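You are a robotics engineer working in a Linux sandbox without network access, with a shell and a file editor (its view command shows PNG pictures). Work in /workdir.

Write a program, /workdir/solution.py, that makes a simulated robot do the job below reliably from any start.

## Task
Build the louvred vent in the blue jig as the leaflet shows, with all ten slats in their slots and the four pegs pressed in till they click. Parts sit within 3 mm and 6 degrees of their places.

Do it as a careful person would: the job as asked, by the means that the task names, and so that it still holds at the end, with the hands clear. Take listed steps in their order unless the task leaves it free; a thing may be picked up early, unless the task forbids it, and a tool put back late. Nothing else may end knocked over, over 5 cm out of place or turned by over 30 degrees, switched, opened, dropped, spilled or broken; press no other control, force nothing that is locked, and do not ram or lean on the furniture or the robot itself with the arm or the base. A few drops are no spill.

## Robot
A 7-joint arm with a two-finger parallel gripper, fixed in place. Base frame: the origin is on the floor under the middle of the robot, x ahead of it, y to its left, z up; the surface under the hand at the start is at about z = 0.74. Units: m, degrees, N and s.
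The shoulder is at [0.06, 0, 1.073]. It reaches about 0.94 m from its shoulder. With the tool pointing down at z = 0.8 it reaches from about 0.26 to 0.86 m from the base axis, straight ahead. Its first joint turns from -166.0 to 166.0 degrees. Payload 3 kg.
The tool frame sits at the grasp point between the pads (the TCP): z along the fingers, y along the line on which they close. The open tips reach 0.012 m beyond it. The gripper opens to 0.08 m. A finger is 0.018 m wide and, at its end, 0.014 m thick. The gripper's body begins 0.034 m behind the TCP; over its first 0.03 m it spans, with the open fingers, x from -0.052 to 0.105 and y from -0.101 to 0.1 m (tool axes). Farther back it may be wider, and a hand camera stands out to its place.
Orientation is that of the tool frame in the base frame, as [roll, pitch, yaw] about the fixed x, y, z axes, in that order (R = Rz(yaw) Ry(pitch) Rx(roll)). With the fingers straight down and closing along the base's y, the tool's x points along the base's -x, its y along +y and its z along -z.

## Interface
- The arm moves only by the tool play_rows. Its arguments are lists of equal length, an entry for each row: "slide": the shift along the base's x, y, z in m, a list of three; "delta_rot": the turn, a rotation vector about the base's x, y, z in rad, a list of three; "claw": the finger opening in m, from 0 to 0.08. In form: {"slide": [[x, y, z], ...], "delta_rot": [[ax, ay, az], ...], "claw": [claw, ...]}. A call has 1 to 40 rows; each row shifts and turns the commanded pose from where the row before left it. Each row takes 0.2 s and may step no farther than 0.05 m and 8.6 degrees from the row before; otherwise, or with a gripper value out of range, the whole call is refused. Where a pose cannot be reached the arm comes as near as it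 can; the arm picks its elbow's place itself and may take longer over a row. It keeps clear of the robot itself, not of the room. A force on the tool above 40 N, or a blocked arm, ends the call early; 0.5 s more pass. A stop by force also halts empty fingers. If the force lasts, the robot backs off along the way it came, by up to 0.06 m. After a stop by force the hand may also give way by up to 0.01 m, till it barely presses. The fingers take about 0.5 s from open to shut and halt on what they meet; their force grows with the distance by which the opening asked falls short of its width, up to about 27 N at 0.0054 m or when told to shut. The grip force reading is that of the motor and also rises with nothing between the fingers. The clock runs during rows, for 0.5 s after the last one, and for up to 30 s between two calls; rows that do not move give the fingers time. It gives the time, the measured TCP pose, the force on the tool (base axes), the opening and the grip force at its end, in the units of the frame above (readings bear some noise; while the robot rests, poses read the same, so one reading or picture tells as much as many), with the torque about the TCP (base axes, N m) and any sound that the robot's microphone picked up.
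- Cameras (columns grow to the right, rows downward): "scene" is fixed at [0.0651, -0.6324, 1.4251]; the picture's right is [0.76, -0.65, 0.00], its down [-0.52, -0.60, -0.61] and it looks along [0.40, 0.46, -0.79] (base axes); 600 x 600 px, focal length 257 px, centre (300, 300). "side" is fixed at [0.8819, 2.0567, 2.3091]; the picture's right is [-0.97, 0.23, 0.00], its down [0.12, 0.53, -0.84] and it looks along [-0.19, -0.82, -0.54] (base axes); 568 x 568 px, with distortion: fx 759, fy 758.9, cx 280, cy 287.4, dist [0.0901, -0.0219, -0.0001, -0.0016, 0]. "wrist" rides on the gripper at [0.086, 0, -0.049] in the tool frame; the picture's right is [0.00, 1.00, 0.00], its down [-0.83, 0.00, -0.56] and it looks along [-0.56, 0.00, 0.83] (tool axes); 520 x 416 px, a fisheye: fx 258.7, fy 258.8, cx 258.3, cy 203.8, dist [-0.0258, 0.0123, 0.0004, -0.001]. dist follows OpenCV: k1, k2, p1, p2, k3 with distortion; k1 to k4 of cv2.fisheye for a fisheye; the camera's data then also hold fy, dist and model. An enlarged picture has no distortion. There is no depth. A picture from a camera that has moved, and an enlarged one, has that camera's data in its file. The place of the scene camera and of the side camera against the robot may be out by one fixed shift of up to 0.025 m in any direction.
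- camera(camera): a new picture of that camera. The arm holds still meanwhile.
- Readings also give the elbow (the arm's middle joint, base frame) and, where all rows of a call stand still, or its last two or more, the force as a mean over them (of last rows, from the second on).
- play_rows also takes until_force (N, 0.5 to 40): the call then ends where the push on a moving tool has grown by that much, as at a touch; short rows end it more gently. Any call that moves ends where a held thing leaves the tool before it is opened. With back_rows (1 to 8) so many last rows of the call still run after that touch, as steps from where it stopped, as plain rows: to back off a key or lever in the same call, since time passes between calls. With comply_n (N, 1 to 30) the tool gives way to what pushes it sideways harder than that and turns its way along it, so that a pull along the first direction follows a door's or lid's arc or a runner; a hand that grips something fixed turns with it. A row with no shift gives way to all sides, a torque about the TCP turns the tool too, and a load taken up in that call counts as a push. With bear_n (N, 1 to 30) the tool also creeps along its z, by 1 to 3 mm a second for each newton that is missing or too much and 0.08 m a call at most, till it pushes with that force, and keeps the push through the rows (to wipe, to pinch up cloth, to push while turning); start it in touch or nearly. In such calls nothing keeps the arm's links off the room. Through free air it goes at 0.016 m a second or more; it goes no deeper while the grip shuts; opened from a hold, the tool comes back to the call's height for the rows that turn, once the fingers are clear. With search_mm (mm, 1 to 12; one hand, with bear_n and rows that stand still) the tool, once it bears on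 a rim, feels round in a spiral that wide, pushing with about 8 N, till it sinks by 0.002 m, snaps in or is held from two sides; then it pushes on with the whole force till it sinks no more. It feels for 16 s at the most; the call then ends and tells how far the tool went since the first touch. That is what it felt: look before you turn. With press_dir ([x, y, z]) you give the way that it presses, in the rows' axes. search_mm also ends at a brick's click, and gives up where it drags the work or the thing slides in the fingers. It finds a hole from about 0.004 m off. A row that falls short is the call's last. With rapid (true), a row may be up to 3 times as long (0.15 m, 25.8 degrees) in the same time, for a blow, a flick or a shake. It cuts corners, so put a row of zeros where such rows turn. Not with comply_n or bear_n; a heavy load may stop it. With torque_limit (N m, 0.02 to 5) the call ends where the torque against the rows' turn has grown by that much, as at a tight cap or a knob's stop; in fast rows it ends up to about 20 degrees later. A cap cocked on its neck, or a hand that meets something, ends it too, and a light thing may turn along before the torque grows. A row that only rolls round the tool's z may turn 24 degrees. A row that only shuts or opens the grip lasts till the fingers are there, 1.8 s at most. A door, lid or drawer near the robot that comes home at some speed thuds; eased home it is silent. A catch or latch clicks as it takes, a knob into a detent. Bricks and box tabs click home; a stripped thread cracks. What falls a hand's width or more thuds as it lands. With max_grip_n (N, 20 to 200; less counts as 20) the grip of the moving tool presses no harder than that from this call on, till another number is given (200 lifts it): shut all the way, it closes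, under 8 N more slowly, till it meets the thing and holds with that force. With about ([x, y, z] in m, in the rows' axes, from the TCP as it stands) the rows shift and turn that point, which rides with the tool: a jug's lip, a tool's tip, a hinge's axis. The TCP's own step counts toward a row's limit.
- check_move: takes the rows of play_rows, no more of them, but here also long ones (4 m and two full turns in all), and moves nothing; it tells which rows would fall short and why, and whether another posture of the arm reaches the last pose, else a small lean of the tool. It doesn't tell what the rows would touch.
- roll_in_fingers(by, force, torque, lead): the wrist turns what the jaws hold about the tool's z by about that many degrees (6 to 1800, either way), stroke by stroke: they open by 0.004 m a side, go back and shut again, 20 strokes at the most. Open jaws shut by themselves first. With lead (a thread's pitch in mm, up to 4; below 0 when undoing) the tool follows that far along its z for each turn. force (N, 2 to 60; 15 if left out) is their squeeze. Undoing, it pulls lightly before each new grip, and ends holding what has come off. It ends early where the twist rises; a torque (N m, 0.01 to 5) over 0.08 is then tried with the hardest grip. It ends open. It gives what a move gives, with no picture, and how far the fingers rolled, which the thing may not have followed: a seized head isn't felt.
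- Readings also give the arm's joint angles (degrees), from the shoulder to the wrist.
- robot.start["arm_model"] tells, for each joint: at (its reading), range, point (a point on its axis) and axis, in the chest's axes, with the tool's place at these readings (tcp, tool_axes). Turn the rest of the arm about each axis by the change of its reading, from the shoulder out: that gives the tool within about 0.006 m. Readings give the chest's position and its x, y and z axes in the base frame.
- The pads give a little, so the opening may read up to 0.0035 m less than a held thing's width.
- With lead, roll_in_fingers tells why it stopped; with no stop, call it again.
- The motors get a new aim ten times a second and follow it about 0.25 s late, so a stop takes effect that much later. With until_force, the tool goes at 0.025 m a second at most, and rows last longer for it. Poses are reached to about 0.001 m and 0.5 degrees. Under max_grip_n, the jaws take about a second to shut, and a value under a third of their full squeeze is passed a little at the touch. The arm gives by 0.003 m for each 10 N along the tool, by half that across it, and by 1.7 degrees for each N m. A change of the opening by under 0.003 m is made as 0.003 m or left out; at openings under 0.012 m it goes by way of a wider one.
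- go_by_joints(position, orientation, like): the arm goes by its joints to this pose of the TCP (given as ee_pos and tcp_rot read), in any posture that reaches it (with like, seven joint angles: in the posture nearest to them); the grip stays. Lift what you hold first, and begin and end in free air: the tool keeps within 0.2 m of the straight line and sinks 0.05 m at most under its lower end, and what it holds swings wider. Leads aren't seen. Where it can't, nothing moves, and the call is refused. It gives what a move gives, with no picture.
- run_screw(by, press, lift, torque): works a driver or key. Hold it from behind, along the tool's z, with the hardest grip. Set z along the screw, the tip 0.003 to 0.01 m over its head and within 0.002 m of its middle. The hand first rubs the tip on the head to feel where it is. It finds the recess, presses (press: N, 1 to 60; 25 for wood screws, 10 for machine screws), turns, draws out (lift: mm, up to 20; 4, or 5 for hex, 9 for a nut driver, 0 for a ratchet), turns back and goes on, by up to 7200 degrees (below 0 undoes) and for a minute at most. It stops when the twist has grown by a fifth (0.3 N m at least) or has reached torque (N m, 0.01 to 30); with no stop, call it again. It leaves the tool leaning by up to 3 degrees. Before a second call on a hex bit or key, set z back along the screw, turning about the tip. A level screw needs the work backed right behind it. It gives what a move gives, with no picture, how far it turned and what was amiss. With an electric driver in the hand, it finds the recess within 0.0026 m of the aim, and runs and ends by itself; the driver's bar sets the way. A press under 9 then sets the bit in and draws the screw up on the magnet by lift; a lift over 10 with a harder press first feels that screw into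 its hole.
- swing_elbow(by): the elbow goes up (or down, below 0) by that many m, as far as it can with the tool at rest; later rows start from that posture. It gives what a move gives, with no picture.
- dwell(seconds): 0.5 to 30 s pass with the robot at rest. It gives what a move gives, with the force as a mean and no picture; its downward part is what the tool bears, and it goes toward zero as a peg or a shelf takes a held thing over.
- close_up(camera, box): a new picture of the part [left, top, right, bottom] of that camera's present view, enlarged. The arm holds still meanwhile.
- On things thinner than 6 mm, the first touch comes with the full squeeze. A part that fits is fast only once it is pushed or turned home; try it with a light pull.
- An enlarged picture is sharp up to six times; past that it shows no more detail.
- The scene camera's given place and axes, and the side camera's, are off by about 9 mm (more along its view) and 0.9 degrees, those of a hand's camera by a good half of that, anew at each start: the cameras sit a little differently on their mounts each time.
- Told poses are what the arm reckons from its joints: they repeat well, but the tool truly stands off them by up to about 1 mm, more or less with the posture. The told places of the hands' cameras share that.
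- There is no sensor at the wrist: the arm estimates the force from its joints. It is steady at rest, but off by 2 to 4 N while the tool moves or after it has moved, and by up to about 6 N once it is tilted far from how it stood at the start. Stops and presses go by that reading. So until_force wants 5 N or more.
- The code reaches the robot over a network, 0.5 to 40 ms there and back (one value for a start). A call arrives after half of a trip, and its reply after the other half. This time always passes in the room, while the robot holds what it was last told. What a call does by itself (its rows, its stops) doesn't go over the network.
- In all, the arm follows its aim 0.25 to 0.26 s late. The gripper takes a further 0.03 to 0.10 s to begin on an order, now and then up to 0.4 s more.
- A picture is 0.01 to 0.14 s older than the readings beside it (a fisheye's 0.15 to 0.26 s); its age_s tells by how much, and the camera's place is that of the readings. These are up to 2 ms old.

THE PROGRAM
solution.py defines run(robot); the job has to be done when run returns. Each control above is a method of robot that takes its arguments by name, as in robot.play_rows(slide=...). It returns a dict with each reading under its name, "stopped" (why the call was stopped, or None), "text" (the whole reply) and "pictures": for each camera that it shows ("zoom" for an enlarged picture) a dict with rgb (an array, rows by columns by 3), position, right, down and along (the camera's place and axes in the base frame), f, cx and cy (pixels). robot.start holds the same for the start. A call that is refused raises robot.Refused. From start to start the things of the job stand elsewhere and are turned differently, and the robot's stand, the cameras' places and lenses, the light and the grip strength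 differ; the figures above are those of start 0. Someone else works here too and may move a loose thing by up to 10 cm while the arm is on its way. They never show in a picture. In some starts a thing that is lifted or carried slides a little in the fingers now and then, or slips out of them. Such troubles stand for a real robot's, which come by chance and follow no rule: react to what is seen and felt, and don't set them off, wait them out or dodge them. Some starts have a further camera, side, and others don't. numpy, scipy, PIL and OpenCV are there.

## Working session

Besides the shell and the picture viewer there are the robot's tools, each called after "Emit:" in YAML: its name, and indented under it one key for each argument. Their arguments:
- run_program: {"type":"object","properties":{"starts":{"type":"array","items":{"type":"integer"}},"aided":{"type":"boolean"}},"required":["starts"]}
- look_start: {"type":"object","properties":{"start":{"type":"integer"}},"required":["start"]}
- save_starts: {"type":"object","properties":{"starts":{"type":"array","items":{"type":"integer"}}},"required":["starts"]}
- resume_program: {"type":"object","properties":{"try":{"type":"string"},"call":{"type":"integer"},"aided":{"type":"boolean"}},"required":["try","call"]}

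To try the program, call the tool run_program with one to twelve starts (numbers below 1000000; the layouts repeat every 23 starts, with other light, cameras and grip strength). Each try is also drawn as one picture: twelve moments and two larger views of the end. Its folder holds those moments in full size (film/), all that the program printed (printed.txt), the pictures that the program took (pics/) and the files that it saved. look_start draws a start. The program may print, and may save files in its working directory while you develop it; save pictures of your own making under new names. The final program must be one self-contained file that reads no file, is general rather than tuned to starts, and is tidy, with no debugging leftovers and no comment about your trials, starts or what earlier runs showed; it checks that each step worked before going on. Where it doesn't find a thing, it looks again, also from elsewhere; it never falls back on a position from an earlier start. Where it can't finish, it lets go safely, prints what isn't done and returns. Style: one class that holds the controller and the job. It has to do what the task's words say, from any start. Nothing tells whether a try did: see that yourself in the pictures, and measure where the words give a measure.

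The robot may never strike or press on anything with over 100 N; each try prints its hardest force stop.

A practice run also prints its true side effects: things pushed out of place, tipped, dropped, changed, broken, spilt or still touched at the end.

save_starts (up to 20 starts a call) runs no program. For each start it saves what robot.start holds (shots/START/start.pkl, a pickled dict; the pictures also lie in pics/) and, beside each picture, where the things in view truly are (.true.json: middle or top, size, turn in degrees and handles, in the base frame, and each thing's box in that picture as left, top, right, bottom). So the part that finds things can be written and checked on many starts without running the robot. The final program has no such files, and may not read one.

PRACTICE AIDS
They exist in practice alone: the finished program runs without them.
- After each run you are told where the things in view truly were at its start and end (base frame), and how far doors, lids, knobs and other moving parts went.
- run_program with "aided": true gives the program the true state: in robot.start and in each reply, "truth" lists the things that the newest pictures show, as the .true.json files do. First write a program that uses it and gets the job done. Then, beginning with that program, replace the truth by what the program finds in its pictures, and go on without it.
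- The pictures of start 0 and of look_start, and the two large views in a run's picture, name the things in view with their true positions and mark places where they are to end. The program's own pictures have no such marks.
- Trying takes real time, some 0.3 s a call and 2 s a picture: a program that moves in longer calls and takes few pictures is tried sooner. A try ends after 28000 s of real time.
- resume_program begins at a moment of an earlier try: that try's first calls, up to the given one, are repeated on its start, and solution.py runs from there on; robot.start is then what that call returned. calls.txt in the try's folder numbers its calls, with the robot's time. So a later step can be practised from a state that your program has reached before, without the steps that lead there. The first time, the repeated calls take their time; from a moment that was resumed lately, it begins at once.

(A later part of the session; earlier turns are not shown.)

```bash
cd /workdir && ls && ls runs | tail -20 && wc -l src/*.py
```

```text
dev
pics
runs
shots
solution.py
src
start0
022_start14
022_start16
022_start3
022_start7
023_start16
024_start16
025_start16
026_start16
027_start16
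028_start16
029_start0
029_start1
029_start17
029_start2
030_start18
030_start19
030_start4
030_start5
030_start6
030_start8
  107 src/a_head.py
  299 src/b_shapes.py
  270 src/c_vision.py
  249 src/d_arm.py
  320 src/e_look.py
  548 src/f_job.py
 1793 total
```

```bash
cd /workdir && cat src/f_job.py
```

```text
    # ------------------------------------------------------------ planning a part's way

    def deliveries(self, ways, targets, obstacles):
        """The grasps with which a thing can be brought to one of the targets, each with its best target."""
        costs = self.rate([(target, way) for way in ways for target in targets], obstacles).reshape(-1, len(targets))
        return [Item(grasp=way, target=targets[row.argmin()], cost=way.cost + row.min())
                for way, row in zip(ways, costs) if np.isfinite(row).any()]

    def best_plan(self, thing, plans, obstacles, least_room=0.0):
        costs = self.rate([(thing.pose, plan.grasp) for plan in plans], obstacles, least_room)
        costs += [plan.cost for plan in plans]
        return plans[costs.argmin()] if np.isfinite(costs).any() else None

    def usable(self, thing, ways, obstacles):
        """The grasps with which the thing can be taken where it lies, the best first."""
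        costs = self.rate([(thing.pose, way) for way in ways], obstacles) + [way.cost for way in ways]
        return [ways[k] for k in np.argsort(costs) if costs[k] < np.inf]

    def free_places(self, thing, clearance):
        """Poses on the bench where the thing would lie clear of all else, the nearest first."""
        shape, rest = SHAPES[thing.kind], resting(thing.kind, quarter_of(thing.kind, thing.pose))
        flat = thing.pose @ inverse(rest)
        angles = (0, 10, -10) if shape.high[0] > 100 else range(-180, 180, 30)
        moves = sorted(product((0, 20, 40, 60, 80, 110, 140, 180, 230, 290, 360, 440), range(0, 360, 15), angles),
                       key=lambda move: move[0] + abs(move[2]) / 3)
        axes = bearing(self.jig[:3, 0])
        poses = np.array([shift(*flat[:2, 3], self.bench) @ turn("z", axes + way) @ shift(far)
                          @ turn("z", bearing(flat[:3, 0]) + angle - axes - way) @ rest
                          for far, way, angle in moves if far or not way])
        ends = np.array([carry(inverse(self.jig) @ pose, [shape.low, shape.high]) for pose in poses])
        extent = np.abs(ends[..., :2] - BENCH_MIDDLE).max(1)
        on_bench = (extent < np.maximum(BENCH_HALF - 25, extent[0] + 1)).all(1)
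        gap = gaps(carry_boxes(poses, [bounds(thing.kind, np.eye(4))]), self.obstacles(thing)[1:])[:, 0]
        return poses[on_bench & (gap > clearance)]

    def plan_move(self, thing, plans, later):
        """A makeshift grasp, and a place from which one of the plans will work among the `later` obstacles."""
        now = self.obstacles(thing)
        ways = self.usable(thing, grasps(thing.kind, True, quarter_of(thing.kind, thing.pose)), now)
        rest = shift(z=self.bench) @ resting(thing.kind, quarter_of(thing.kind, thing.pose))
        plans = [plan for plan in plans if gaps(carry_boxes([rest @ plan.grasp.pose], plan.grasp.boxes), now[:1]).min() > 0]
        plans = sorted(plans, key=lambda plan: plan.cost)[::len(plans) // 20 + 1]
        places = self.free_places(thing, 25 if thing.kind == "peg" else 5) if ways and plans else []
        for room, drop, tried in ((6.0, 0, ways[:10]), (1.0, 5 * (thing.kind == "peg"), ways[::len(ways) // 40 + 1])):
            for first in range(0, len(places), 40):
                batch = places[first:first + 40]
                costs = self.rate([(place, plan.grasp) for place in batch for plan in plans], later, room)
                share = np.isfinite(costs).reshape(len(batch), -1).mean(1)
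                for place in batch[share > (0.9 if thing.kind == "peg" else 0)]:
                    target = shift(z=drop) @ place
                    for way, cost in zip(tried, self.rate([(target, way.shut or way) for way in tried], now, room / 2)):
                        if cost < np.inf and (way.lifts or self.slides_freely(thing, way, place, now)):
                            return Item(grasp=way, target=target)
        return None

    def slides_freely(self, thing, grasp, place, obstacles):
        poses = [thing.pose, *line(thing.pose, shift(*place[:2, 3], thing.pose[2, 3]), 10), place]
        gap = gaps(carry_boxes(poses, [bounds(thing.kind, np.eye(4))]), obstacles[1:])
        return (apart(thing.pose, place)[1] < 15 and gap.min() > min(2, gap[0, 0] - 2)
                and np.isfinite(self.rate([(pose, grasp) for pose in poses], obstacles)).all())

    # ------------------------------------------------------------ handling

    def pick(self, thing, grasp):
        """Grips the thing, after a last look from close by."""
        shape, covers = SHAPES[thing.kind], self.covers(thing)
        views = [self.see_from_above(thing)] if shape.high[0] > 100 else []
        self.opening = grasp.opening
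        self.go(shift(z=HOVER) @ thing.pose @ grasp.pose)
        views.append(self.see(thing))
        pose, share = fit_resting(views, shape, thing.pose, 8, covers)
        near, near_share = fit_resting(views[-1:], shape, pose, 2, covers)
        note("pick", thing.kind, views[-1].n, "share", share, near_share, pp(inverse(thing.pose) @ pose), grasp.opening, pp(grasp.pose @ DOWN))
        doubtful = min(share, near_share) < (0.25 if thing.inspected else 0.45)
        if doubtful or apart(pose, near)[0] > 4 or apart(pose, thing.pose)[0] > 10:
            self.lose(thing, "is no longer where it was")
        if thing.kind == "slat" and not thing.fallen:
            self.berths = [berth for berth in self.berths[-4:] if apart(berth, pose)[0] > 20] + [pose]
        thing.home, thing.grasp, goal = pose, grasp.shut or grasp, pose @ grasp.pose
        above = shift(z=min(HOVER, carry(pose, shape.corners)[:, 2].max() + 24 - goal[2, 3])) @ goal
        self.glide(above, pace=5, until_force=9)
        self.settle(above)
        self.glide(goal, pace=3, until_force=9)
        if apart(self.tool, goal)[0] > 3:
            raise InterruptedError(f"something is in the way at the {thing.kind}")
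        self.settle(goal)
        for opening in range(grasp.opening - 4, 11, -4) if grasp.shut else ():
            self.set_jaws(opening)
        self.set_jaws(0.0)
        note("  grip", self.width, pp(inverse(goal) @ self.tool), self.reading["force"])
        slack = 8 if abs(grasp.pose[2, 1]) > 0.15 else 3
        if abs(self.width - grasp.width) > slack:
            self.set_jaws(grasp.opening)
            self.lose(thing, "was not caught by the fingers")
        miss = (inverse(self.tool) @ goal)[:3, 3]
        thing.grip, thing.width = shift(miss[0], 0, miss[2]) @ inverse(thing.grasp.pose), self.width
        thing.pose = self.tool @ thing.grip
        thing.snapshot, thing.first_grip = self.see(thing, 10), thing.grip
        self.held, thing.built = thing, False

    def lift(self):
        """A slat that stands in a slot is drawn out along it."""
        upward = self.held.pose[:3, 2]
        way = 25 * upward if self.held.kind == "slat" and upward[2] > 0.6 else 15 * UP
        self.follow([shift(*way) @ self.aim], pace=4)
        self.rise(HOVER - way[2])

    def check_grip(self, moves):
        """Looks whether the held thing has made one of the moves since the fingers shut, and allows for it."""
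        thing = self.held
        thing.pose = self.tool @ thing.first_grip
        view = self.see(thing, 10)
        move = slide_between(thing.snapshot, view, SHAPES[thing.kind], thing.first_grip, moves)
        if move is not None: note("  SLID")
        thing.grip = thing.first_grip if move is None else move @ thing.first_grip
        thing.pose = self.tool @ thing.grip
        return view

    def sight(self, view):
        """How far to aim off, going by the held part's end and the stile that the camera sees under it."""
        held, error = self.held, np.zeros(3)
        stile = min(self.built("stile"), key=lambda stile: apart(stile.pose, view.pose)[0])
        for thing, slack, sign in ((stile, (1.5, 1.5, 0, 0, 0, 0), 1), (held, (2, 0.5, 0, 0, 0, 0.3), -1)):
            pose, share = fit_pose([view], SHAPES[thing.kind], thing.pose, slack, (2.5, 1.2, 0.6), self.covers(thing))
            error += sign * (share > 0.45) * (pose - thing.pose)[:3, 3].clip(-1.5, 1.5)
            note("  sight", thing.kind, share, (pose - thing.pose)[:3, 3] @ self.jig[:3, :2])
        return error

    def lower(self, target, way, tolerance, offsets=((0, 0),), force=9, sighted=False):
        """Takes the held thing along `way` to the target; where it meets a rim it tries a little aside."""
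        def tool_at(share, offset=(0, 0)):
            return shift(*self.jig[:3, :2] @ offset * side - share * way) @ target @ inverse(thing.grip)

        thing, length, share, side = self.held, np.linalg.norm(way), 1.0, 1
        self.go(shift(z=25) @ tool_at(1))
        view = self.check_grip(SLIDES)
        if sighted:
            target = shift(*self.sight(view)) @ target
        for count, offset in enumerate(offsets):
            self.glide(tool_at(share, offset), pace=6, until_force=12)
            self.settle(tool_at(share, offset))
            self.glide(tool_at(-1 / length, offset), pace=2, until_force=force)
            short = (tool_at(0, offset) - self.tool)[:3, 3] @ way / length
            if sighted and (short > tolerance or thing.kind == "slat"):
                self.check_grip(PIVOTS)
            ends = np.outer((1, -1), (SHAPES[thing.kind].high[0] * sighted, 0, 0))
            shorts = (carry(tool_at(0, offset) @ thing.grip, ends) - carry(self.tool @ thing.grip, ends)) @ way / length
            note("  down", offset, short, shorts, self.reading["force"], self.reading["torque"])
            if shorts.max() < tolerance:
                return True
            if count == 0 and np.ptp(shorts) > 4:
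                side = -np.sign(target[:3, :3] @ ends[shorts.argmax()] @ self.jig[:3, 1])
            share = (shorts.max() + 3) / length
            self.follow([shift(*-3 * way / length) @ self.aim], pace=3)
        return False

    def insert(self, *arguments, **options):
        if not self.lower(*arguments, **options):
            raise InterruptedError(f"the {self.held.kind} did not go into its place")

    def let_go(self, opening, away):
        thing, self.held = self.held, None
        thing.pose = self.tool @ thing.grip
        self.set_jaws(opening)
        self.follow([shift(*20 * unit(away)) @ self.aim], pace=6)
        self.rise(HOVER - 20)

    def drag(self, thing, plan):
        start = thing.pose @ plan.grasp.pose
        self.opening = 0.0
        self.go(shift(z=HOVER) @ start)
        self.glide(start, pace=4, until_force=6)
        self.glide(plan.target @ plan.grasp.pose, pace=4, bear_n=7)
        self.aim = self.tool
        self.rise(HOVER)

    def relocate(self, thing, plan):
        if plan.grasp.width:
            self.pick(thing, plan.grasp)
            if plan.grasp.lifts:
                self.lift()
                self.lower(plan.target, -10 * UP, 3)
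            else:
                self.glide(plan.target @ inverse(thing.grip), pace=6, spin=2)
            self.let_go(thing.grasp.opening, UP)
        else:
            self.drag(thing, plan)
        thing.pose = plan.target.copy()
        thing.pose[2, 3] = self.bench + resting(thing.kind, quarter_of(thing.kind, thing.pose))[2, 3]
        view = self.see_from_above(thing)
        thing.pose, share = fit_resting([view], SHAPES[thing.kind], thing.pose, 16, self.covers(thing))
        note("  relocated", view.n, share, pp(inverse(plan.target) @ thing.pose))
        if share < 0.4:
            self.lose(thing, "does not lie where it was put")

    def move_aside(self, thing, plans, later):
        """Moves a thing that can't be taken properly where it lies to where it can."""
        plan = self.plan_move(thing, plans, later)
        if not plan and thing.fallen:  # then at least to where it can be lifted
            ways = [way for way in grasps(thing.kind, True, quarter_of(thing.kind, thing.pose)) if way.lifts]
            plan = self.plan_move(thing, [Item(grasp=way, cost=way.cost) for way in ways], later)
        note("move aside", thing.kind, pp(inverse(self.jig) @ thing.pose), plan and pp(inverse(self.jig) @ plan.target))
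        if plan:
            self.relocate(thing, plan)
        return plan is not None

    def plan_roll(self, thing, ways, tipped, landed):
        """One of the grasps with which the thing can be tipped, and the move that it needs first, if any."""
        obstacles = self.obstacles(thing)
        carriers = self.usable(thing, grasps(thing.kind, True, quarter_of(thing.kind, thing.pose)), obstacles)
        carriers = [way for way in carriers if way.lifts][:12]
        for place in (thing.pose, *self.free_places(thing, 5)):
            if gaps(bounds(thing.kind, place @ landed)[None], obstacles[1:]) < 5:
                continue
            pairs = [(pose, way) for pose in (place, place @ tipped) for way in ways]
            costs = self.rate(pairs, obstacles, 6.0).reshape(2, -1).sum(0) + [way.cost for way in ways]
            if np.isfinite(costs).any():
                moves = [None] if place is thing.pose else self.deliveries(carriers, [place], obstacles)
                if moves:
                    return ways[costs.argmin()], moves[0]
        raise InterruptedError(f"there is no way to roll the {thing.kind} over")

    def roll_over(self, thing):
        """Tips a long part that lies on a wrong face onto its next one.

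        The hand can't roll far near the bench, so it takes the part aslant, leaning the other way.
        """
        def tipped(angle):
            return inverse(rest) @ shift(z=angle % 90 / 13) @ about((0, side * half, 0), turn("x", -side * angle)) @ rest

        quarter = quarter_of(thing.kind, thing.pose)
        rest, side = resting(thing.kind, quarter), -1 if quarter == 3 else 1
        _, half, top = carry(rest, SHAPES[thing.kind].corners).max(0)
        past_balance = min(66, bearing((top, 2 * half)) + 25)
        ways = bar_grasps(thing.kind, quarter, (0, 30, -30), [3.5], [6], FLIPS, [0], (24, -24))
        ways = [way for way in ways if side * (rest @ way.pose)[1, 2] > 0]
        grasp, move = self.plan_roll(thing, ways, tipped(past_balance), tipped(90))
        note("roll over", thing.kind, quarter, move and pp(inverse(self.jig) @ move.target @ inverse(rest)))
        if move:
            self.relocate(thing, move)
        self.pick(thing, grasp)
        place = thing.home
        self.follow([place @ tipped(angle) @ inverse(thing.grip) for angle in np.linspace(0, past_balance, 16)], rest=1)
        self.let_go(grasp.opening, UP + side * (place @ inverse(rest))[:3, 1])
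        thing.pose = place @ tipped(90)
        self.review(thing)

    def review(self, thing):
        """Finds anew how a thing lies that was let go loosely."""
        self.forget(thing)
        seen = self.inspect(thing.kind, thing.pose)
        if not seen:
            self.lose(thing, "does not lie where it was put")
        thing.pose, thing.fallen = seen.pose, seen.fallen
        self.things.append(thing)

    def rerack(self, slat):
        """Brings a fallen slat a step nearer to its rack, if it can: a flat one is first stood on end in it."""
        others = [other.pose for other in self.loose("slat") if other is not slat]
        targets = [berth @ turn("z", flip) for berth in self.berths for flip in FLIPS
                   if all(apart(berth, pose)[0] > 20 for pose in others)]
        if abs(slat.pose[2, 0]) > 0.7:
            ways, targets = end_grasps(0), targets + [target @ turn("x", 180) for target in targets]
        elif quarter_of("slat", slat.pose):
            ways = end_grasps(1)
            targets = [target @ shift(z=SLAT_HALF[0] - SLAT_HALF[2]) @ turn("y", angle)
                       for target in targets for angle in (90, -90)]
        else:
            ways = grasps("slat", True)
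        obstacles = self.obstacles(slat)
        plans = self.deliveries(ways, targets, obstacles) if targets else []
        plan = self.best_plan(slat, plans, obstacles)
        note("rerack", len(plans), plan and pp(inverse(self.jig) @ plan.target))
        if not plan:
            return quarter_of("slat", slat.pose) and self.move_aside(slat, plans, obstacles)
        self.pick(slat, plan.grasp)
        self.lift()
        across = plan.target[:3, 1] @ self.jig[:3, :2]
        self.insert(plan.target, -18 * UP, 6.0, [1.2 * across * (-1) ** k * (k // 2) for k in range(1, 18)], 7)
        self.let_go(plan.grasp.opening, UP)
        self.review(slat)
        return True

    def set_right(self):
        """Brings the parts that have fallen over the right way up, as far as there is room to."""
        for thing in [thing for thing in self.things if thing.fallen and thing.kind != "block"]:
            for _ in range(5):
                if thing.kind == "slat":
                    if not (thing.fallen and self.rerack(thing)):
                        break
                elif quarter_of(thing.kind, thing.pose):
                    self.roll_over(thing)

    def make_room(self):
        """Pegs and strips that the frame or their neighbours would hem in are moved while that is possible."""
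        for thing in self.loose("peg") + self.loose("strip"):
            later = self.obstacles(thing, STRIP_TOP if thing.kind == "peg" else FRAME_TOP)
            plans = [Item(grasp=way, cost=way.cost) for way in grasps(thing.kind)]
            if np.isinf(self.rate([(thing.pose, plan.grasp) for plan in plans], later, 3.0)).all():
                self.move_aside(thing, plans, later)

    def fetch(self, kind, targets):
        """Lifts a thing of the kind with a grasp that suits one of the targets."""
        things = [thing for thing in self.loose(kind) if not quarter_of(kind, thing.pose)]
        for thing in sorted(things, key=lambda thing: (not thing.fallen, apart(thing.pose, targets[0])[0])):
            obstacles = self.obstacles(thing)
            plans = self.deliveries(grasps(kind), targets, obstacles)
            plan = self.best_plan(thing, plans, obstacles)
            if not plan and (self.rerack(thing) if kind == "slat" else self.move_aside(thing, plans, obstacles)):
                plan = self.best_plan(thing, plans, obstacles)
            if plan:
                self.pick(thing, plan.grasp)
                self.lift()
                return thing, plan
        raise InterruptedError(f"no {kind} can be taken" if things else f"no loose {kind} was found")

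    # ------------------------------------------------------------ the steps

    def built(self, word):
        return [thing for thing in self.things if thing.built and word in thing.kind]

    def spanning(self, points, height):
        """The level pose midway between two points, with its x along the jig's x or y."""
        first, second = sorted(carry(inverse(self.jig), points), key=np.sum)
        return self.jig @ shift(*(first + second)[:2] / 2, height) @ turn("z", bearing(second - first))

    def across_stiles(self, x, height):
        return self.spanning([carry(stile.pose, (x, 0, 20)) for stile in self.built("stile")], height)

    def hole_in(self, kind, x, y):
        """The mouth of the hole in a rail or strip at this corner of the frame."""
        reach, top = (STILE_Y if kind == "rail" else RAIL_X), SHAPES[kind].high[2]
        holes = [carry(thing.pose, (end, 0, top)) for thing in self.built(kind) for end in (reach, -reach)]
        return min(holes, key=lambda hole: np.linalg.norm(hole - carry(self.jig, (x, y, 0))))

    def miss_of(self, thing, target):
        """Looks how far the ends of a part that was laid lie off their places."""
        shape, thing.pose = SHAPES[thing.kind], target
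        view = self.see_from_above(thing)
        thing.pose, share = fit_pose([view], shape, target, (5, 5, 0.3, 0.1, 2, 3), (8, 4, 2, 1), self.covers(thing))
        miss = np.abs(carry(inverse(target) @ thing.pose, [shape.low, shape.high]) - [shape.low, shape.high]).max(0)
        note("  placed", view.n, share, pp(inverse(target) @ thing.pose), miss)
        if share < 0.5 or miss[2] > 3:
            self.lose(thing, "does not lie in its place")
        return miss[:2].max()

    def lay(self, kind, place, drop, tolerance):
        """Lays a stile, rail or strip straight down into its place, and again if it lies a little off."""
        thing, plan = self.fetch(kind, [place] if "stile" in kind else [place, place @ turn("z", 180)])
        for tries in range(4):
            if tries:
                self.pick(thing, plan.grasp)
                self.lift()
            self.insert(plan.target, -drop * UP, drop / 3.3, 1.2 * TRIES, 12, sighted=kind == "rail")
            self.let_go(plan.grasp.opening, UP)
            if self.miss_of(thing, plan.target) < tolerance + 0.3 * tries:
                thing.built, thing.fallen = True, False
                return
        self.lose(thing, "does not stay in its place")

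    def lay_stile(self, kind, side):
        self.tell_stiles_apart()
        self.lay(kind, self.jig @ shift(0, side * (STILE_Y + 0.3)), 22, 2.0)

    def lay_rail(self, side):
        self.lay("rail", self.across_stiles(side * RAIL_X, 0), 46, 2.0)

    def lay_strip(self, side):
        for rail in self.built("rail"):
            self.measure(rail, self.see_from_above(rail))
        holes = [self.hole_in("rail", end * RAIL_X, side * STILE_Y) for end in (-1, 1)]
        self.lay("strip", self.spanning(holes, FRAME_TOP), 8, 1.3)

    def measure(self, thing, view):
        """Follows the small shifts of a part that is built in."""
        pose, share = fit_pose([view], SHAPES[thing.kind], thing.pose, (1, 1, 0, 0, 0, 0.1), (2, 1), self.covers(thing))
        note("   measure", thing.kind, view.n, share, pp(inverse(self.jig) @ pose)[[0, 1, 5]])
        if share > 0.45:
            thing.pose = pose

    def slot(self, number):
        """The pose of a slat that is home in the slot."""
        return self.across_stiles(SLOT_X[number], 20) @ turn("x", SLOT_LEAN) @ shift(z=0.7)

    def slat_stands_out(self, slat, number):
        """How far the two ends of the slat stand out of its slot."""
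        slat.pose = self.slot(number) @ shift(z=12)
        view = self.see_from_above(slat, 25)
        fits = [fit_pose([view], SHAPES["slat"], self.slot(number) @ shift(z=out), (0.5, 0, 8, 0, 2, 0.3), (4, 2, 1),
                         self.covers(slat)) for out in (0, 9, 18, 27, 36)]
        slat.pose, share = max(fits, key=lambda fit: fit[1])
        note("  placed", view.n, share, pp(inverse(self.slot(number)) @ slat.pose))
        for stile in self.built("stile"):
            self.measure(stile, view)
        ends = carry(inverse(self.slot(number)) @ slat.pose, [(70, 0, 0), (-70, 0, 0)])
        if share < 0.5 or ends[:, 2].min() < -6:
            self.lose(slat, "is not in its slot")
        return ends[:, 2]

    def poke(self, thing, point, way, heading):
        """Pushes along `way` up to the point with the tips of the shut fingers."""
        tools = [shift(*point) @ turn("z", bearing(self.jig[:3, 0]) + heading + flip) @ DOWN @ shift(z=-FINGER_TIP)
                 for flip in FLIPS]
        _, room, gap = self.assess(tools, hand_boxes(0), self.obstacles(thing))
        tool = tools[np.minimum(room, gap).argmax()]
        start = shift(*-way) @ tool
        self.opening = 0.0
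        self.go(shift(z=30) @ start)
        self.glide(start, pace=5, until_force=9)
        self.settle(start)
        self.glide(tool, pace=1.5, until_force=8)
        note("  poked", pp(inverse(tool) @ self.tool), room, gap)
        self.glide(start, pace=4)
        self.rise(HOVER)

    def nudge_slat(self, slat, number, outs):
        """Pushes an end that has caught on a stile off it, else the whole slat down its slot."""
        slot, end = self.slot(number), np.sign(outs[0] - outs[1])
        if outs.max() > 30:
            point = carry(slot, (end * (SLAT_HALF[0] + 7), 0, 30))
            self.poke(slat, point, -end * 12 * slot[:3, 0], 90)
        else:
            point = carry(slot, (end * 40, 0, SLAT_HALF[2] + 1))
            self.poke(slat, point, -(outs.max() + 6) * slot[:3, 2], 0)

    def fit_slat(self, number):
        """The hand can't lean as far as the slot does, so the slat is set into its mouth and slides home."""
        mouth = self.slot(number) @ shift(0, -0.5, 15.5) @ turn("x", -10) @ shift(z=SLAT_HALF[2])
        slat, plan = self.fetch("slat", [mouth, mouth @ turn("z", 180)])
        self.insert(plan.target, -16 * mouth[:3, 2], 2.8, SLAT_TRIES, sighted=True)
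        self.let_go(15, mouth[:3, 2])
        for _ in range(4):
            outs = self.slat_stands_out(slat, number)
            if outs.max() < 2.5:
                slat.pose, slat.built = self.slot(number), True
                return
            self.nudge_slat(slat, number, outs)
        self.lose(slat, "does not go home in its slot")

    def press_peg(self, peg, hole):
        """Presses slowly on the peg's head till it clicks."""
        tools = [hole @ shift(z=SHAPES["peg"].high[2] + FINGER_TIP) @ turn("z", angle) @ DOWN for angle in range(0, 360, 30)]
        _, room, gap = self.assess(tools, hand_boxes(0), self.obstacles(peg))
        home = tools[np.minimum(room, gap).argmax()]
        above = shift(z=46) @ home
        self.opening = 0.0
        self.go(above)
        self.settle(above)
        idle = self.reading["force"][2]
        self.glide(home, pace=2, until_force=6)
        force = self.reading["force"][2] - idle
        note("  touch", self.tool[:3, 3] - home[:3, 3])
        for _ in range(40):
            if force > 32 or (self.snapped and force > 18):
                break
            self.follow([shift(z=-np.clip((30 - force) / 5, 0.5, 3)) @ self.aim], pace=1)
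            force = self.reading["force"][2] - idle
        note("  pressed", self.snapped, self.tool[:3, 3] - home[:3, 3], force)
        peg.pose = shift(z=max(0, self.tool[2, 3] - home[2, 3])) @ hole
        self.rise(HOVER)

    def fit_peg(self, x, y):
        corner = x * RAIL_X, y * STILE_Y
        lower, upper = self.hole_in("rail", *corner), self.hole_in("strip", *corner)
        hole = posed(self.jig[:3, :3], (*(0.6 * lower + 0.4 * upper)[:2], self.jig[2, 3] + STRIP_TOP))
        note("hole", lower - upper)
        peg, plan = self.fetch("peg", [hole @ shift(z=23) @ turn("z", angle) for angle in range(0, 360, 15)])
        self.snapped = False
        self.insert(plan.target, -26 * UP, 5.0, 1.6 * TRIES, 7)
        self.let_go(plan.grasp.opening, UP)
        for _ in range(2):
            self.press_peg(peg, hole)
            if self.snapped:
                peg.built, peg.fallen = True, False
                return
        self.lose(peg, "did not click")

    # ------------------------------------------------------------ the job

    def prepare(self):
        self.find_jig()
        views = self.survey_views()
        self.find_leaflet(views)
        self.calibrate()
        for view in views:
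            view.pose = view.tool @ self.mount
        self.fixtures = [box(self.jig, corners.min(0), corners.max(0)) for corners in SHAPES["jig"].solids]
        self.find_leaflet(views)
        self.take_stock(views)

    def put_back(self):
        self.rise(max(0, self.bench + 110 - self.aim[2, 3]))
        if self.held:
            self.lower(self.held.home, -16 * UP, 4.0, TRIES)
            self.let_go(self.held.grasp.opening, UP)

    def recover(self, failures):
        """Puts back what the hand still holds, looks at the whole bench again, and tidies it."""
        self.put_back()
        self.opening = 80.0
        self.look_again(20 * (failures - 1) * (-1) ** failures)
        self.set_right()

    def attempt(self, step, *arguments):
        for failures in range(5):
            try:
                if failures:
                    self.recover(failures)
                return step(*arguments)
            except InterruptedError as setback:
                print(f"Setback: {setback}.")
                note("SETBACK", setback); checkpoint(self, "setback")
        raise RuntimeError("a step failed again and again")

    def steps(self):
        return [("far stile", self.lay_stile, "far stile", 1), ("near stile", self.lay_stile, "near stile", -1),
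                ("left rail", self.lay_rail, -1), ("right rail", self.lay_rail, 1),
                *((f"slat {number + 1}", self.fit_slat, number) for number in range(10)),
                ("near cover strip", self.lay_strip, -1), ("far cover strip", self.lay_strip, 1),
                *((f"peg {number + 1}", self.fit_peg, *corner) for number, corner in enumerate(product((-1, 1), (-1, 1))))]

    def withdraw(self):
        """Leaves the hand empty and well above the bench."""
        with suppress(InterruptedError):
            self.put_back()
        self.rise(max(0, self.bench + 220 - self.aim[2, 3]))

    def build(self):
        steps = self.steps()
        try:
            if not self.things:
                self.prepare()
                note(len(self.things)); checkpoint(self, "prepared")
            for name, step, *arguments in steps[self.done:]:
                if step not in (self.fit_slat, self.fit_peg):
                    self.attempt(self.make_room)
                self.attempt(step, *arguments)
                self.done += 1
                checkpoint(self, name)
            print("The vent is built.")
        except (RuntimeError, self.robot.Refused) as reason:
            print(f"Stopped, because {reason}. Not done: {', '.join(step[0] for step in steps[self.done:])}.")
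        self.withdraw()


def run(robot):
    VentBuilder(robot).build()
```

```bash
cd /workdir && cat src/a_head.py src/d_arm.py
```

```text
"""Builds the louvred vent in the blue jig: stiles, rails, slats, cover strips, pegs.

Everything is found with the wrist camera, by fitting models of the parts to the edges in
its pictures. Lengths are in mm and angles in degrees; a pose is a 4 x 4 matrix. The jig's
frame has its origin on the middle of the base plate, x along the stiles to the robot's
right and y away from the robot.
"""
from contextlib import suppress
from functools import cache
from itertools import product
from types import SimpleNamespace as Item

import cv2
import numpy as np
from scipy.optimize import least_squares
from scipy.spatial import ConvexHull
from scipy.spatial.transform import Rotation

# ---------------------------------------------------------------- poses


def shift(x=0.0, y=0.0, z=0.0):
    pose = np.eye(4)
    pose[:3, 3] = x, y, z
    return pose


def posed(rotation, place=(0, 0, 0)):
    pose = shift(*place)
    pose[:3, :3] = rotation
    return pose


def turn(axis, degrees):
    return posed(Rotation.from_euler(axis, degrees, degrees=True).as_matrix())


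def twist(vector):
    """The pose given by a shift and a rotation vector (rad)."""
    return posed(Rotation.from_rotvec(vector[3:]).as_matrix(), vector[:3])


def inverse(pose):
    return posed(pose[:3, :3].T, -pose[:3, :3].T @ pose[:3, 3])


def about(point, pose):
    """The same turn, made about the point."""
    return shift(*point) @ pose @ inverse(shift(*point))


def carry(pose, points):
    return np.asarray(points, float) @ pose[:3, :3].T + pose[:3, 3]


def rotvec(pose):
    return Rotation.from_matrix(pose[:3, :3]).as_rotvec()


def apart(first, second):
    """Distance and angle between two poses."""
    angle = np.linalg.norm(rotvec(inverse(first) @ second))
    return np.linalg.norm(first[:3, 3] - second[:3, 3]), np.degrees(angle)


def bearing(vector):
    return np.degrees(np.arctan2(vector[1], vector[0]))


def wrap(degrees, period=360.0):
    return (degrees + period / 2) % period - period / 2


def unit(vectors):
    return vectors / np.maximum(np.linalg.norm(vectors, axis=-1, keepdims=True), 1e-12)


def box(pose, low, high):
    """A box as one array: three columns of axes, its middle and its half sizes."""
    low, high = np.array(low, float), np.array(high, float)
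    return np.c_[pose[:3, :3], carry(pose, (low + high) / 2), np.abs(high - low) / 2]


def carry_boxes(poses, boxes):
    """The boxes at every pose; each pose may have a set of its own."""
    poses = np.array(poses)
    moved = np.array(boxes) + np.zeros((len(poses), 1, 1, 1))
    moved[..., :4] = poses[:, None, :3, :3] @ moved[..., :4]
    moved[..., 3] += poses[:, None, :3, 3]
    return moved


def gaps(boxes, others, enough=40.0):
    """How far each box keeps from all the others at least; below zero where they overlap."""
    result = np.full(boxes.shape[:-2], enough)
    for other in others:
        axes = other[:, :3].T @ boxes[..., :3]
        middle = (boxes[..., 3] - other[:, 3]) @ other[:, :3]
        near = (np.abs(middle) - other[:, 4] - (np.abs(axes) @ boxes[..., 4:])[..., 0]).max(-1) < result
        own = axes[near].transpose(0, 2, 1)
        fixed = np.broadcast_to(np.eye(3), own.shape)
        lines = np.hstack([own, fixed, unit(np.cross(own[:, None], fixed[:, :, None]).reshape(-1, 9, 3) + 1e-9)])
        spread = np.abs(lines) @ other[:, 4:] + np.abs(lines @ axes[near]) @ boxes[near][..., 4:]
        result[near] = np.minimum(result[near], (np.abs(lines @ middle[near][..., None]) - spread).max((1, 2)))
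    return result


# ---------------------------------------------------------------- the robot

BENCH_GUESS = 740.0
BENCH_MIDDLE, BENCH_HALF = np.array([0, 70]), np.array([640, 300])  # the part that is searched, in the jig's frame
HOVER = 55.0
UP = np.array([0.0, 0.0, 1.0])
TRIES = np.vstack([(0, 0), ring(0, 0, 0, 1, 6)[:, :2], ring(0, 0, 0, 2, 10)[:, :2], (0, 0)])
SLAT_TRIES = 1.2 * np.array([(0, 0), (0, 1), (0, -1), (1, 0), (-1, 0), (0, 2), (0, -2), (0, 3), (0, -3)])
SHOULDER = np.array([60.0, 0.0])
CAMERA_MOUNT = shift(86, 0, -49) @ turn("y", -34.175) @ turn("z", 90)


def line(start, end, step=25.0):
    """Poses on the straight way between two of the same attitude."""
    way = end[:3, 3] - start[:3, 3]
    count = int(np.ceil(np.linalg.norm(way) / step - 1e-3))
    return [shift(*way * (k + 1) / count) @ start for k in range(count)]


def heading_of(tool):
    """How far the tool is turned about the vertical, whatever its lean."""
    _, _, z, w = Rotation.from_matrix((tool @ DOWN)[:3, :3]).as_quat()
    return np.degrees(2 * np.arctan2(z, w))


class VentBuilder:
    """The controller and the job."""

    def __init__(self, robot):
        self.robot = robot
        self.start = self.reading = robot.start
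        self.lens = robot.start["pictures"]["wrist"]
        self.aim = self.tool
        self.opening = 80.0
        self.mount = CAMERA_MOUNT
        self.bench = BENCH_GUESS
        self.jig = None
        self.bench_hue = None
        self.things = []  # the loose things and the parts that are built in
        self.fixtures = []  # boxes
        self.lost = []
        self.berths = []  # where slats stood in the racks
        self.held = None
        self.snapped = False
        self.done = 0

    # ------------------------------------------------------------ kinematics

    @property
    def tool(self):
        attitude = Rotation.from_euler("xyz", self.reading["tcp_rot"], degrees=True)
        return posed(attitude.as_matrix(), 1000 * np.array(self.reading["ee_pos"]))

    @property
    def width(self):
        return 1000 * self.reading["gripper_width"]

    @property
    def joints(self):
        return np.array(self.reading["joint angles"], float)

    def arm_chain(self, joints):
        """The tool's poses, the Jacobians and the joints' places (m, rad) for rows of joint angles."""
        model = self.start["arm_model"]
        rotation = np.tile(np.array(self.start["chest axes"], float).T, (len(joints), 1, 1))
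        origin = np.tile(np.array(self.start["chest position"], float), (len(joints), 1))
        axes, points = [], []
        for k, (axis, point) in enumerate(zip(unit(np.array(model["axis"])), np.array(model["point"]))):
            axes.append(rotation @ axis)
            points.append(rotation @ point + origin)
            angles = np.radians(joints[:, k] - model["at"][k])
            rotation = rotation @ Rotation.from_rotvec(angles[:, None] * axis).as_matrix()
            origin = points[-1] - rotation @ point
        place = rotation @ np.array(model["tcp"]) + origin
        columns = [np.hstack([np.cross(axis, place - point), axis]) for axis, point in zip(axes, points)]
        return rotation @ np.array(model["tool_axes"]).T, place, np.stack(columns, -1), np.stack(points, 1)

    def postures(self, tools):
        """Elbow-up joint angles for tool poses, and the room (degrees) they leave to the limits."""
        tools = np.array(tools)
        low, high = np.array(self.start["arm_model"]["range"], float).T
        low[3:5], high[4] = (38, -125), 125  # clear of the arm's full stretch and of a wrist turned over
        joints = np.tile([0.0, 10, 0, 120, 0, 55, 0], (len(tools), 1))
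        joints[:, 0] = bearing([tools[:, 0, 3] - 60, tools[:, 1, 3]])
        middle = (low[6] + high[6]) / 2
        joints[:, 6] = middle + wrap(joints[:, 0] - [heading_of(tool) for tool in tools] - middle)
        for step in range(40):
            rotation, place, jacobian, _ = self.arm_chain(joints)
            error = np.hstack([tools[:, :3, 3] / 1000 - place,
                               Rotation.from_matrix(tools[:, :3, :3] @ rotation.transpose(0, 2, 1)).as_rotvec()])
            wish = 0.3 * ((low + 20 - joints).clip(0) - (joints - high + 20).clip(0))
            wish[:, 2] -= 0.1 * joints[:, 2]
            wish = np.radians(wish)[..., None] * (step < 32)
            back = jacobian.transpose(0, 2, 1)
            move = wish + back @ np.linalg.solve(jacobian @ back + 1e-4 * np.eye(6), error[..., None] - jacobian @ wish)
            move = np.degrees(move[..., 0])
            joints = (joints + move / np.maximum(1, np.abs(move).max(1, keepdims=True) / 20)).clip(low, high)
        room = np.minimum(joints - low, high - joints).min(1)
        return joints, np.where(np.abs(error).max(1) < 2e-3, room, -1.0)

    def obstacles(self, skip=None, frame_height=None):
        """Boxes round all that stands on the bench now, or will once the frame is built; the bench first."""
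        things = [thing for thing in self.things if thing is not skip and thing is not self.held]
        boxes = [box(shift(z=self.bench), (-2000, -2000, -400), (2000, 2000, 0)), *self.fixtures]
        if frame_height:
            things = [thing for thing in things if thing.kind in ("peg", "block", "rack", "leaflet")]
            boxes.append(box(self.jig, (-199, -96, 0), (199, 96, frame_height)))
        return boxes + [bounds(thing.kind, thing.pose) for thing in things]

    def assess(self, tools, hands=None, obstacles=None):
        """For each tool pose: the joints, their room, and the gap that arm, hand and load keep to things."""
        joints, room = self.postures(tools)
        if hands is None:
            load = [bounds(self.held.kind, self.held.grip)] if self.held else []
            hands = hand_boxes(round(self.held.width if load else self.opening)) + load
        points = 1000 * self.arm_chain(joints)[3]
        along = unit(points[:, 3] - points[:, 4])
        across = unit(np.cross(along, points[:, 6] - points[:, 4]))
        forearm = np.stack([along, across, np.cross(along, across), points[:, 4] + 125 * along,
                            np.tile((175, 75, 55), (len(joints), 1))], -1)
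        boxes = np.hstack([carry_boxes(tools, hands), forearm[:, None]])
        return joints, room, gaps(boxes, obstacles or self.obstacles()).min(1)

    def rate(self, pairs, obstacles, least_room=0.0, least_gap=0.3):
        """What it costs to come down to each (part's pose, grasp); infinite where it can't be done."""
        costs = np.full(len(pairs), np.inf)
        if not pairs:
            return costs
        tools = np.array([pose @ grasp.pose for pose, grasp in pairs])
        hands = np.array([grasp.boxes for _, grasp in pairs])
        fits = gaps(carry_boxes(tools, hands), obstacles, 1.0).min(1) > 0
        if fits.any():
            tools = np.vstack([tools[fits], shift(z=HOVER) @ tools[fits]])
            room, gap = np.reshape(self.assess(tools, np.vstack([hands[fits]] * 2), obstacles)[1:], (2, 2, -1)).min(1)
            worth = room.clip(max=20) / 4 - 20 / (room.clip(0) + 1) + 2 * gap.clip(max=4) + gap / 10
            costs[fits] = np.where((room >= least_room) & (gap >= least_gap), -worth, np.inf)
        return costs

    # ------------------------------------------------------------ moving

    def take_reading(self, reading):
        self.reading = reading
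        self.snapped |= any(sound in reading["text"].partition("heard:")[2] for sound in ("snap", "click"))
        if self.held and self.width < max(2.0, self.held.width - 10):
            self.aim, lost, self.held = self.tool, self.held, None
            lost.pose = self.tool @ lost.grip
            self.lose(lost, "slipped out of the fingers")

    def follow(self, path, pace=35.0, spin=7.0, rest=0, **options):
        """Moves through the poses at `pace` mm and `spin` degrees a row; False if it ends early."""
        rows, last = [], self.aim
        for pose in path:
            distance, angle = apart(last, pose)
            count = int(max(1, np.ceil(distance / pace), np.ceil(angle / spin)))
            rows += [np.r_[(pose[:3, 3] - last[:3, 3]) / 1000, rotvec(pose @ inverse(last))] / count] * count
            last = pose
        rows = np.array(rows + [np.zeros(6)] * rest)
        for first in range(0, len(rows), 40):
            part = rows[first:first + 40]
            self.take_reading(self.robot.play_rows(slide=part[:, :3].tolist(), delta_rot=part[:, 3:].tolist(),
                                                   claw=[self.opening / 1000] * len(part), **options))
            if self.reading["stopped"] or "out of reach" in self.reading["text"]:
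                self.aim = self.tool
                return False
        self.aim = last
        return True

    def route(self, start, goal, goal_joints):
        """Poses on an arc round the robot, with the attitudes that an even turn of the joints gives."""
        change = goal_joints - self.joints
        count = int(max(apart(start, goal)[0] / 28, np.abs(change).max() / 7)) + 1
        shares = np.arange(1, count)[:, None] / count
        first, last = (np.r_[bearing(pose[:2, 3] - SHOULDER), np.linalg.norm(pose[:2, 3] - SHOULDER), pose[2, 3]]
                       for pose in (start, goal))
        places = [carry(shift(*SHOULDER, height) @ turn("z", angle), (radius, 0, 0))
                  for angle, radius, height in first + shares * (last - first)]
        attitudes = self.arm_chain(self.joints + shares * change)[0] if places else []
        return [*map(posed, attitudes, places), goal]

    def take_posture(self):
        """Brings back the elbow, which wanders as the arm follows rows, if the hand can swing freely."""
        for height in (0, 60, 130):
            goal = shift(z=height) @ self.aim
            (posture,), (room,) = self.postures([goal])
            if np.abs(posture - self.joints).max() < 25:
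                return
            attitudes, places, *_ = self.arm_chain(np.linspace(self.joints, posture, 12))
            if room >= 0 and self.assess([*map(posed, attitudes, 1000 * places)])[2].min() > 35:
                note("posture", height, self.joints, posture)
                attitude = Rotation.from_matrix(goal[:3, :3]).as_euler("xyz", degrees=True)
                with suppress(self.robot.Refused):
                    self.take_reading(self.robot.go_by_joints(position=(goal[:3, 3] / 1000).tolist(),
                                                              orientation=attitude.tolist(), like=posture.tolist()))
                    self.aim = self.tool if self.reading["stopped"] else goal
                return

    def travel(self, goal):
        """Goes to the pose by the lowest way that is in reach and clear of everything."""
        self.take_posture()
        (_, joints), _, end_gaps = self.assess([self.aim, goal])
        best = -22, None
        for height, radius in ((0, 900), (130, 900), (190, 700), (260, 560), (400, 560), (190, 400)):
            ends = [self.aim.copy(), goal.copy()]
            for end in ends:
                end[2, 3] = max(end[2, 3], self.bench + min(height, 130))
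            tops = [end.copy() for end in ends]
            for top in tops:
                out = top[:2, 3] - SHOULDER
                top[:2, 3] = SHOULDER + unit(out) * np.clip(np.linalg.norm(out), 330 * (radius < 900), radius)
                top[2, 3] = max(top[2, 3], self.bench + height)
            path = [*line(self.aim, ends[0]), *line(ends[0], tops[0]), *self.route(*tops, joints),
                    *line(tops[1], ends[1]), *line(ends[1], goal)]
            _, room, gap = self.assess(path)
            places = np.array(path)[:, :3, 3]
            wanted = np.min([end_gap - 2 + 0.2 * np.linalg.norm(places - end[:3, 3], axis=1)
                             for end, end_gap in zip((self.aim, goal), end_gaps)], 0).clip(max=25)
            worth = min(0, (gap - wanted).min()) - 10 * (room.min() < 0)
            if worth > best[0] and (gap >= wanted.clip(max=3)).all():
                best = worth, path
            if worth == 0:
                break
        if best[0] < 0: note("   travel", best[0])
        arrived = best[1] is not None and self.follow(best[1], rest=5)
        if np.abs(joints - self.joints).max() > 25: note("   drift", self.joints.round(), joints.round())
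        return arrived

    def go(self, goal):
        if not self.travel(goal):
            raise InterruptedError("the arm did not get where it was to go")

    def settle(self, goal):
        """Works off most of what the arm falls short of the pose."""
        for _ in range(3):
            miss = goal[:3, 3] - self.tool[:3, 3]
            if not 0.3 < np.abs(miss).max() < 4:
                break
            self.follow([shift(*0.6 * miss) @ self.aim], rest=1)

    def glide(self, goal, **options):
        """A straight move that keeps the correction made so far."""
        return self.follow([posed(goal[:3, :3], self.aim[:3, 3] + goal[:3, 3] - self.tool[:3, 3])], **options)

    def rise(self, height, pace=12.0):
        self.follow([shift(z=height) @ self.aim], pace=pace, rest=1)

    def set_jaws(self, opening):
        self.opening = opening
        self.follow([], rest=4)
```

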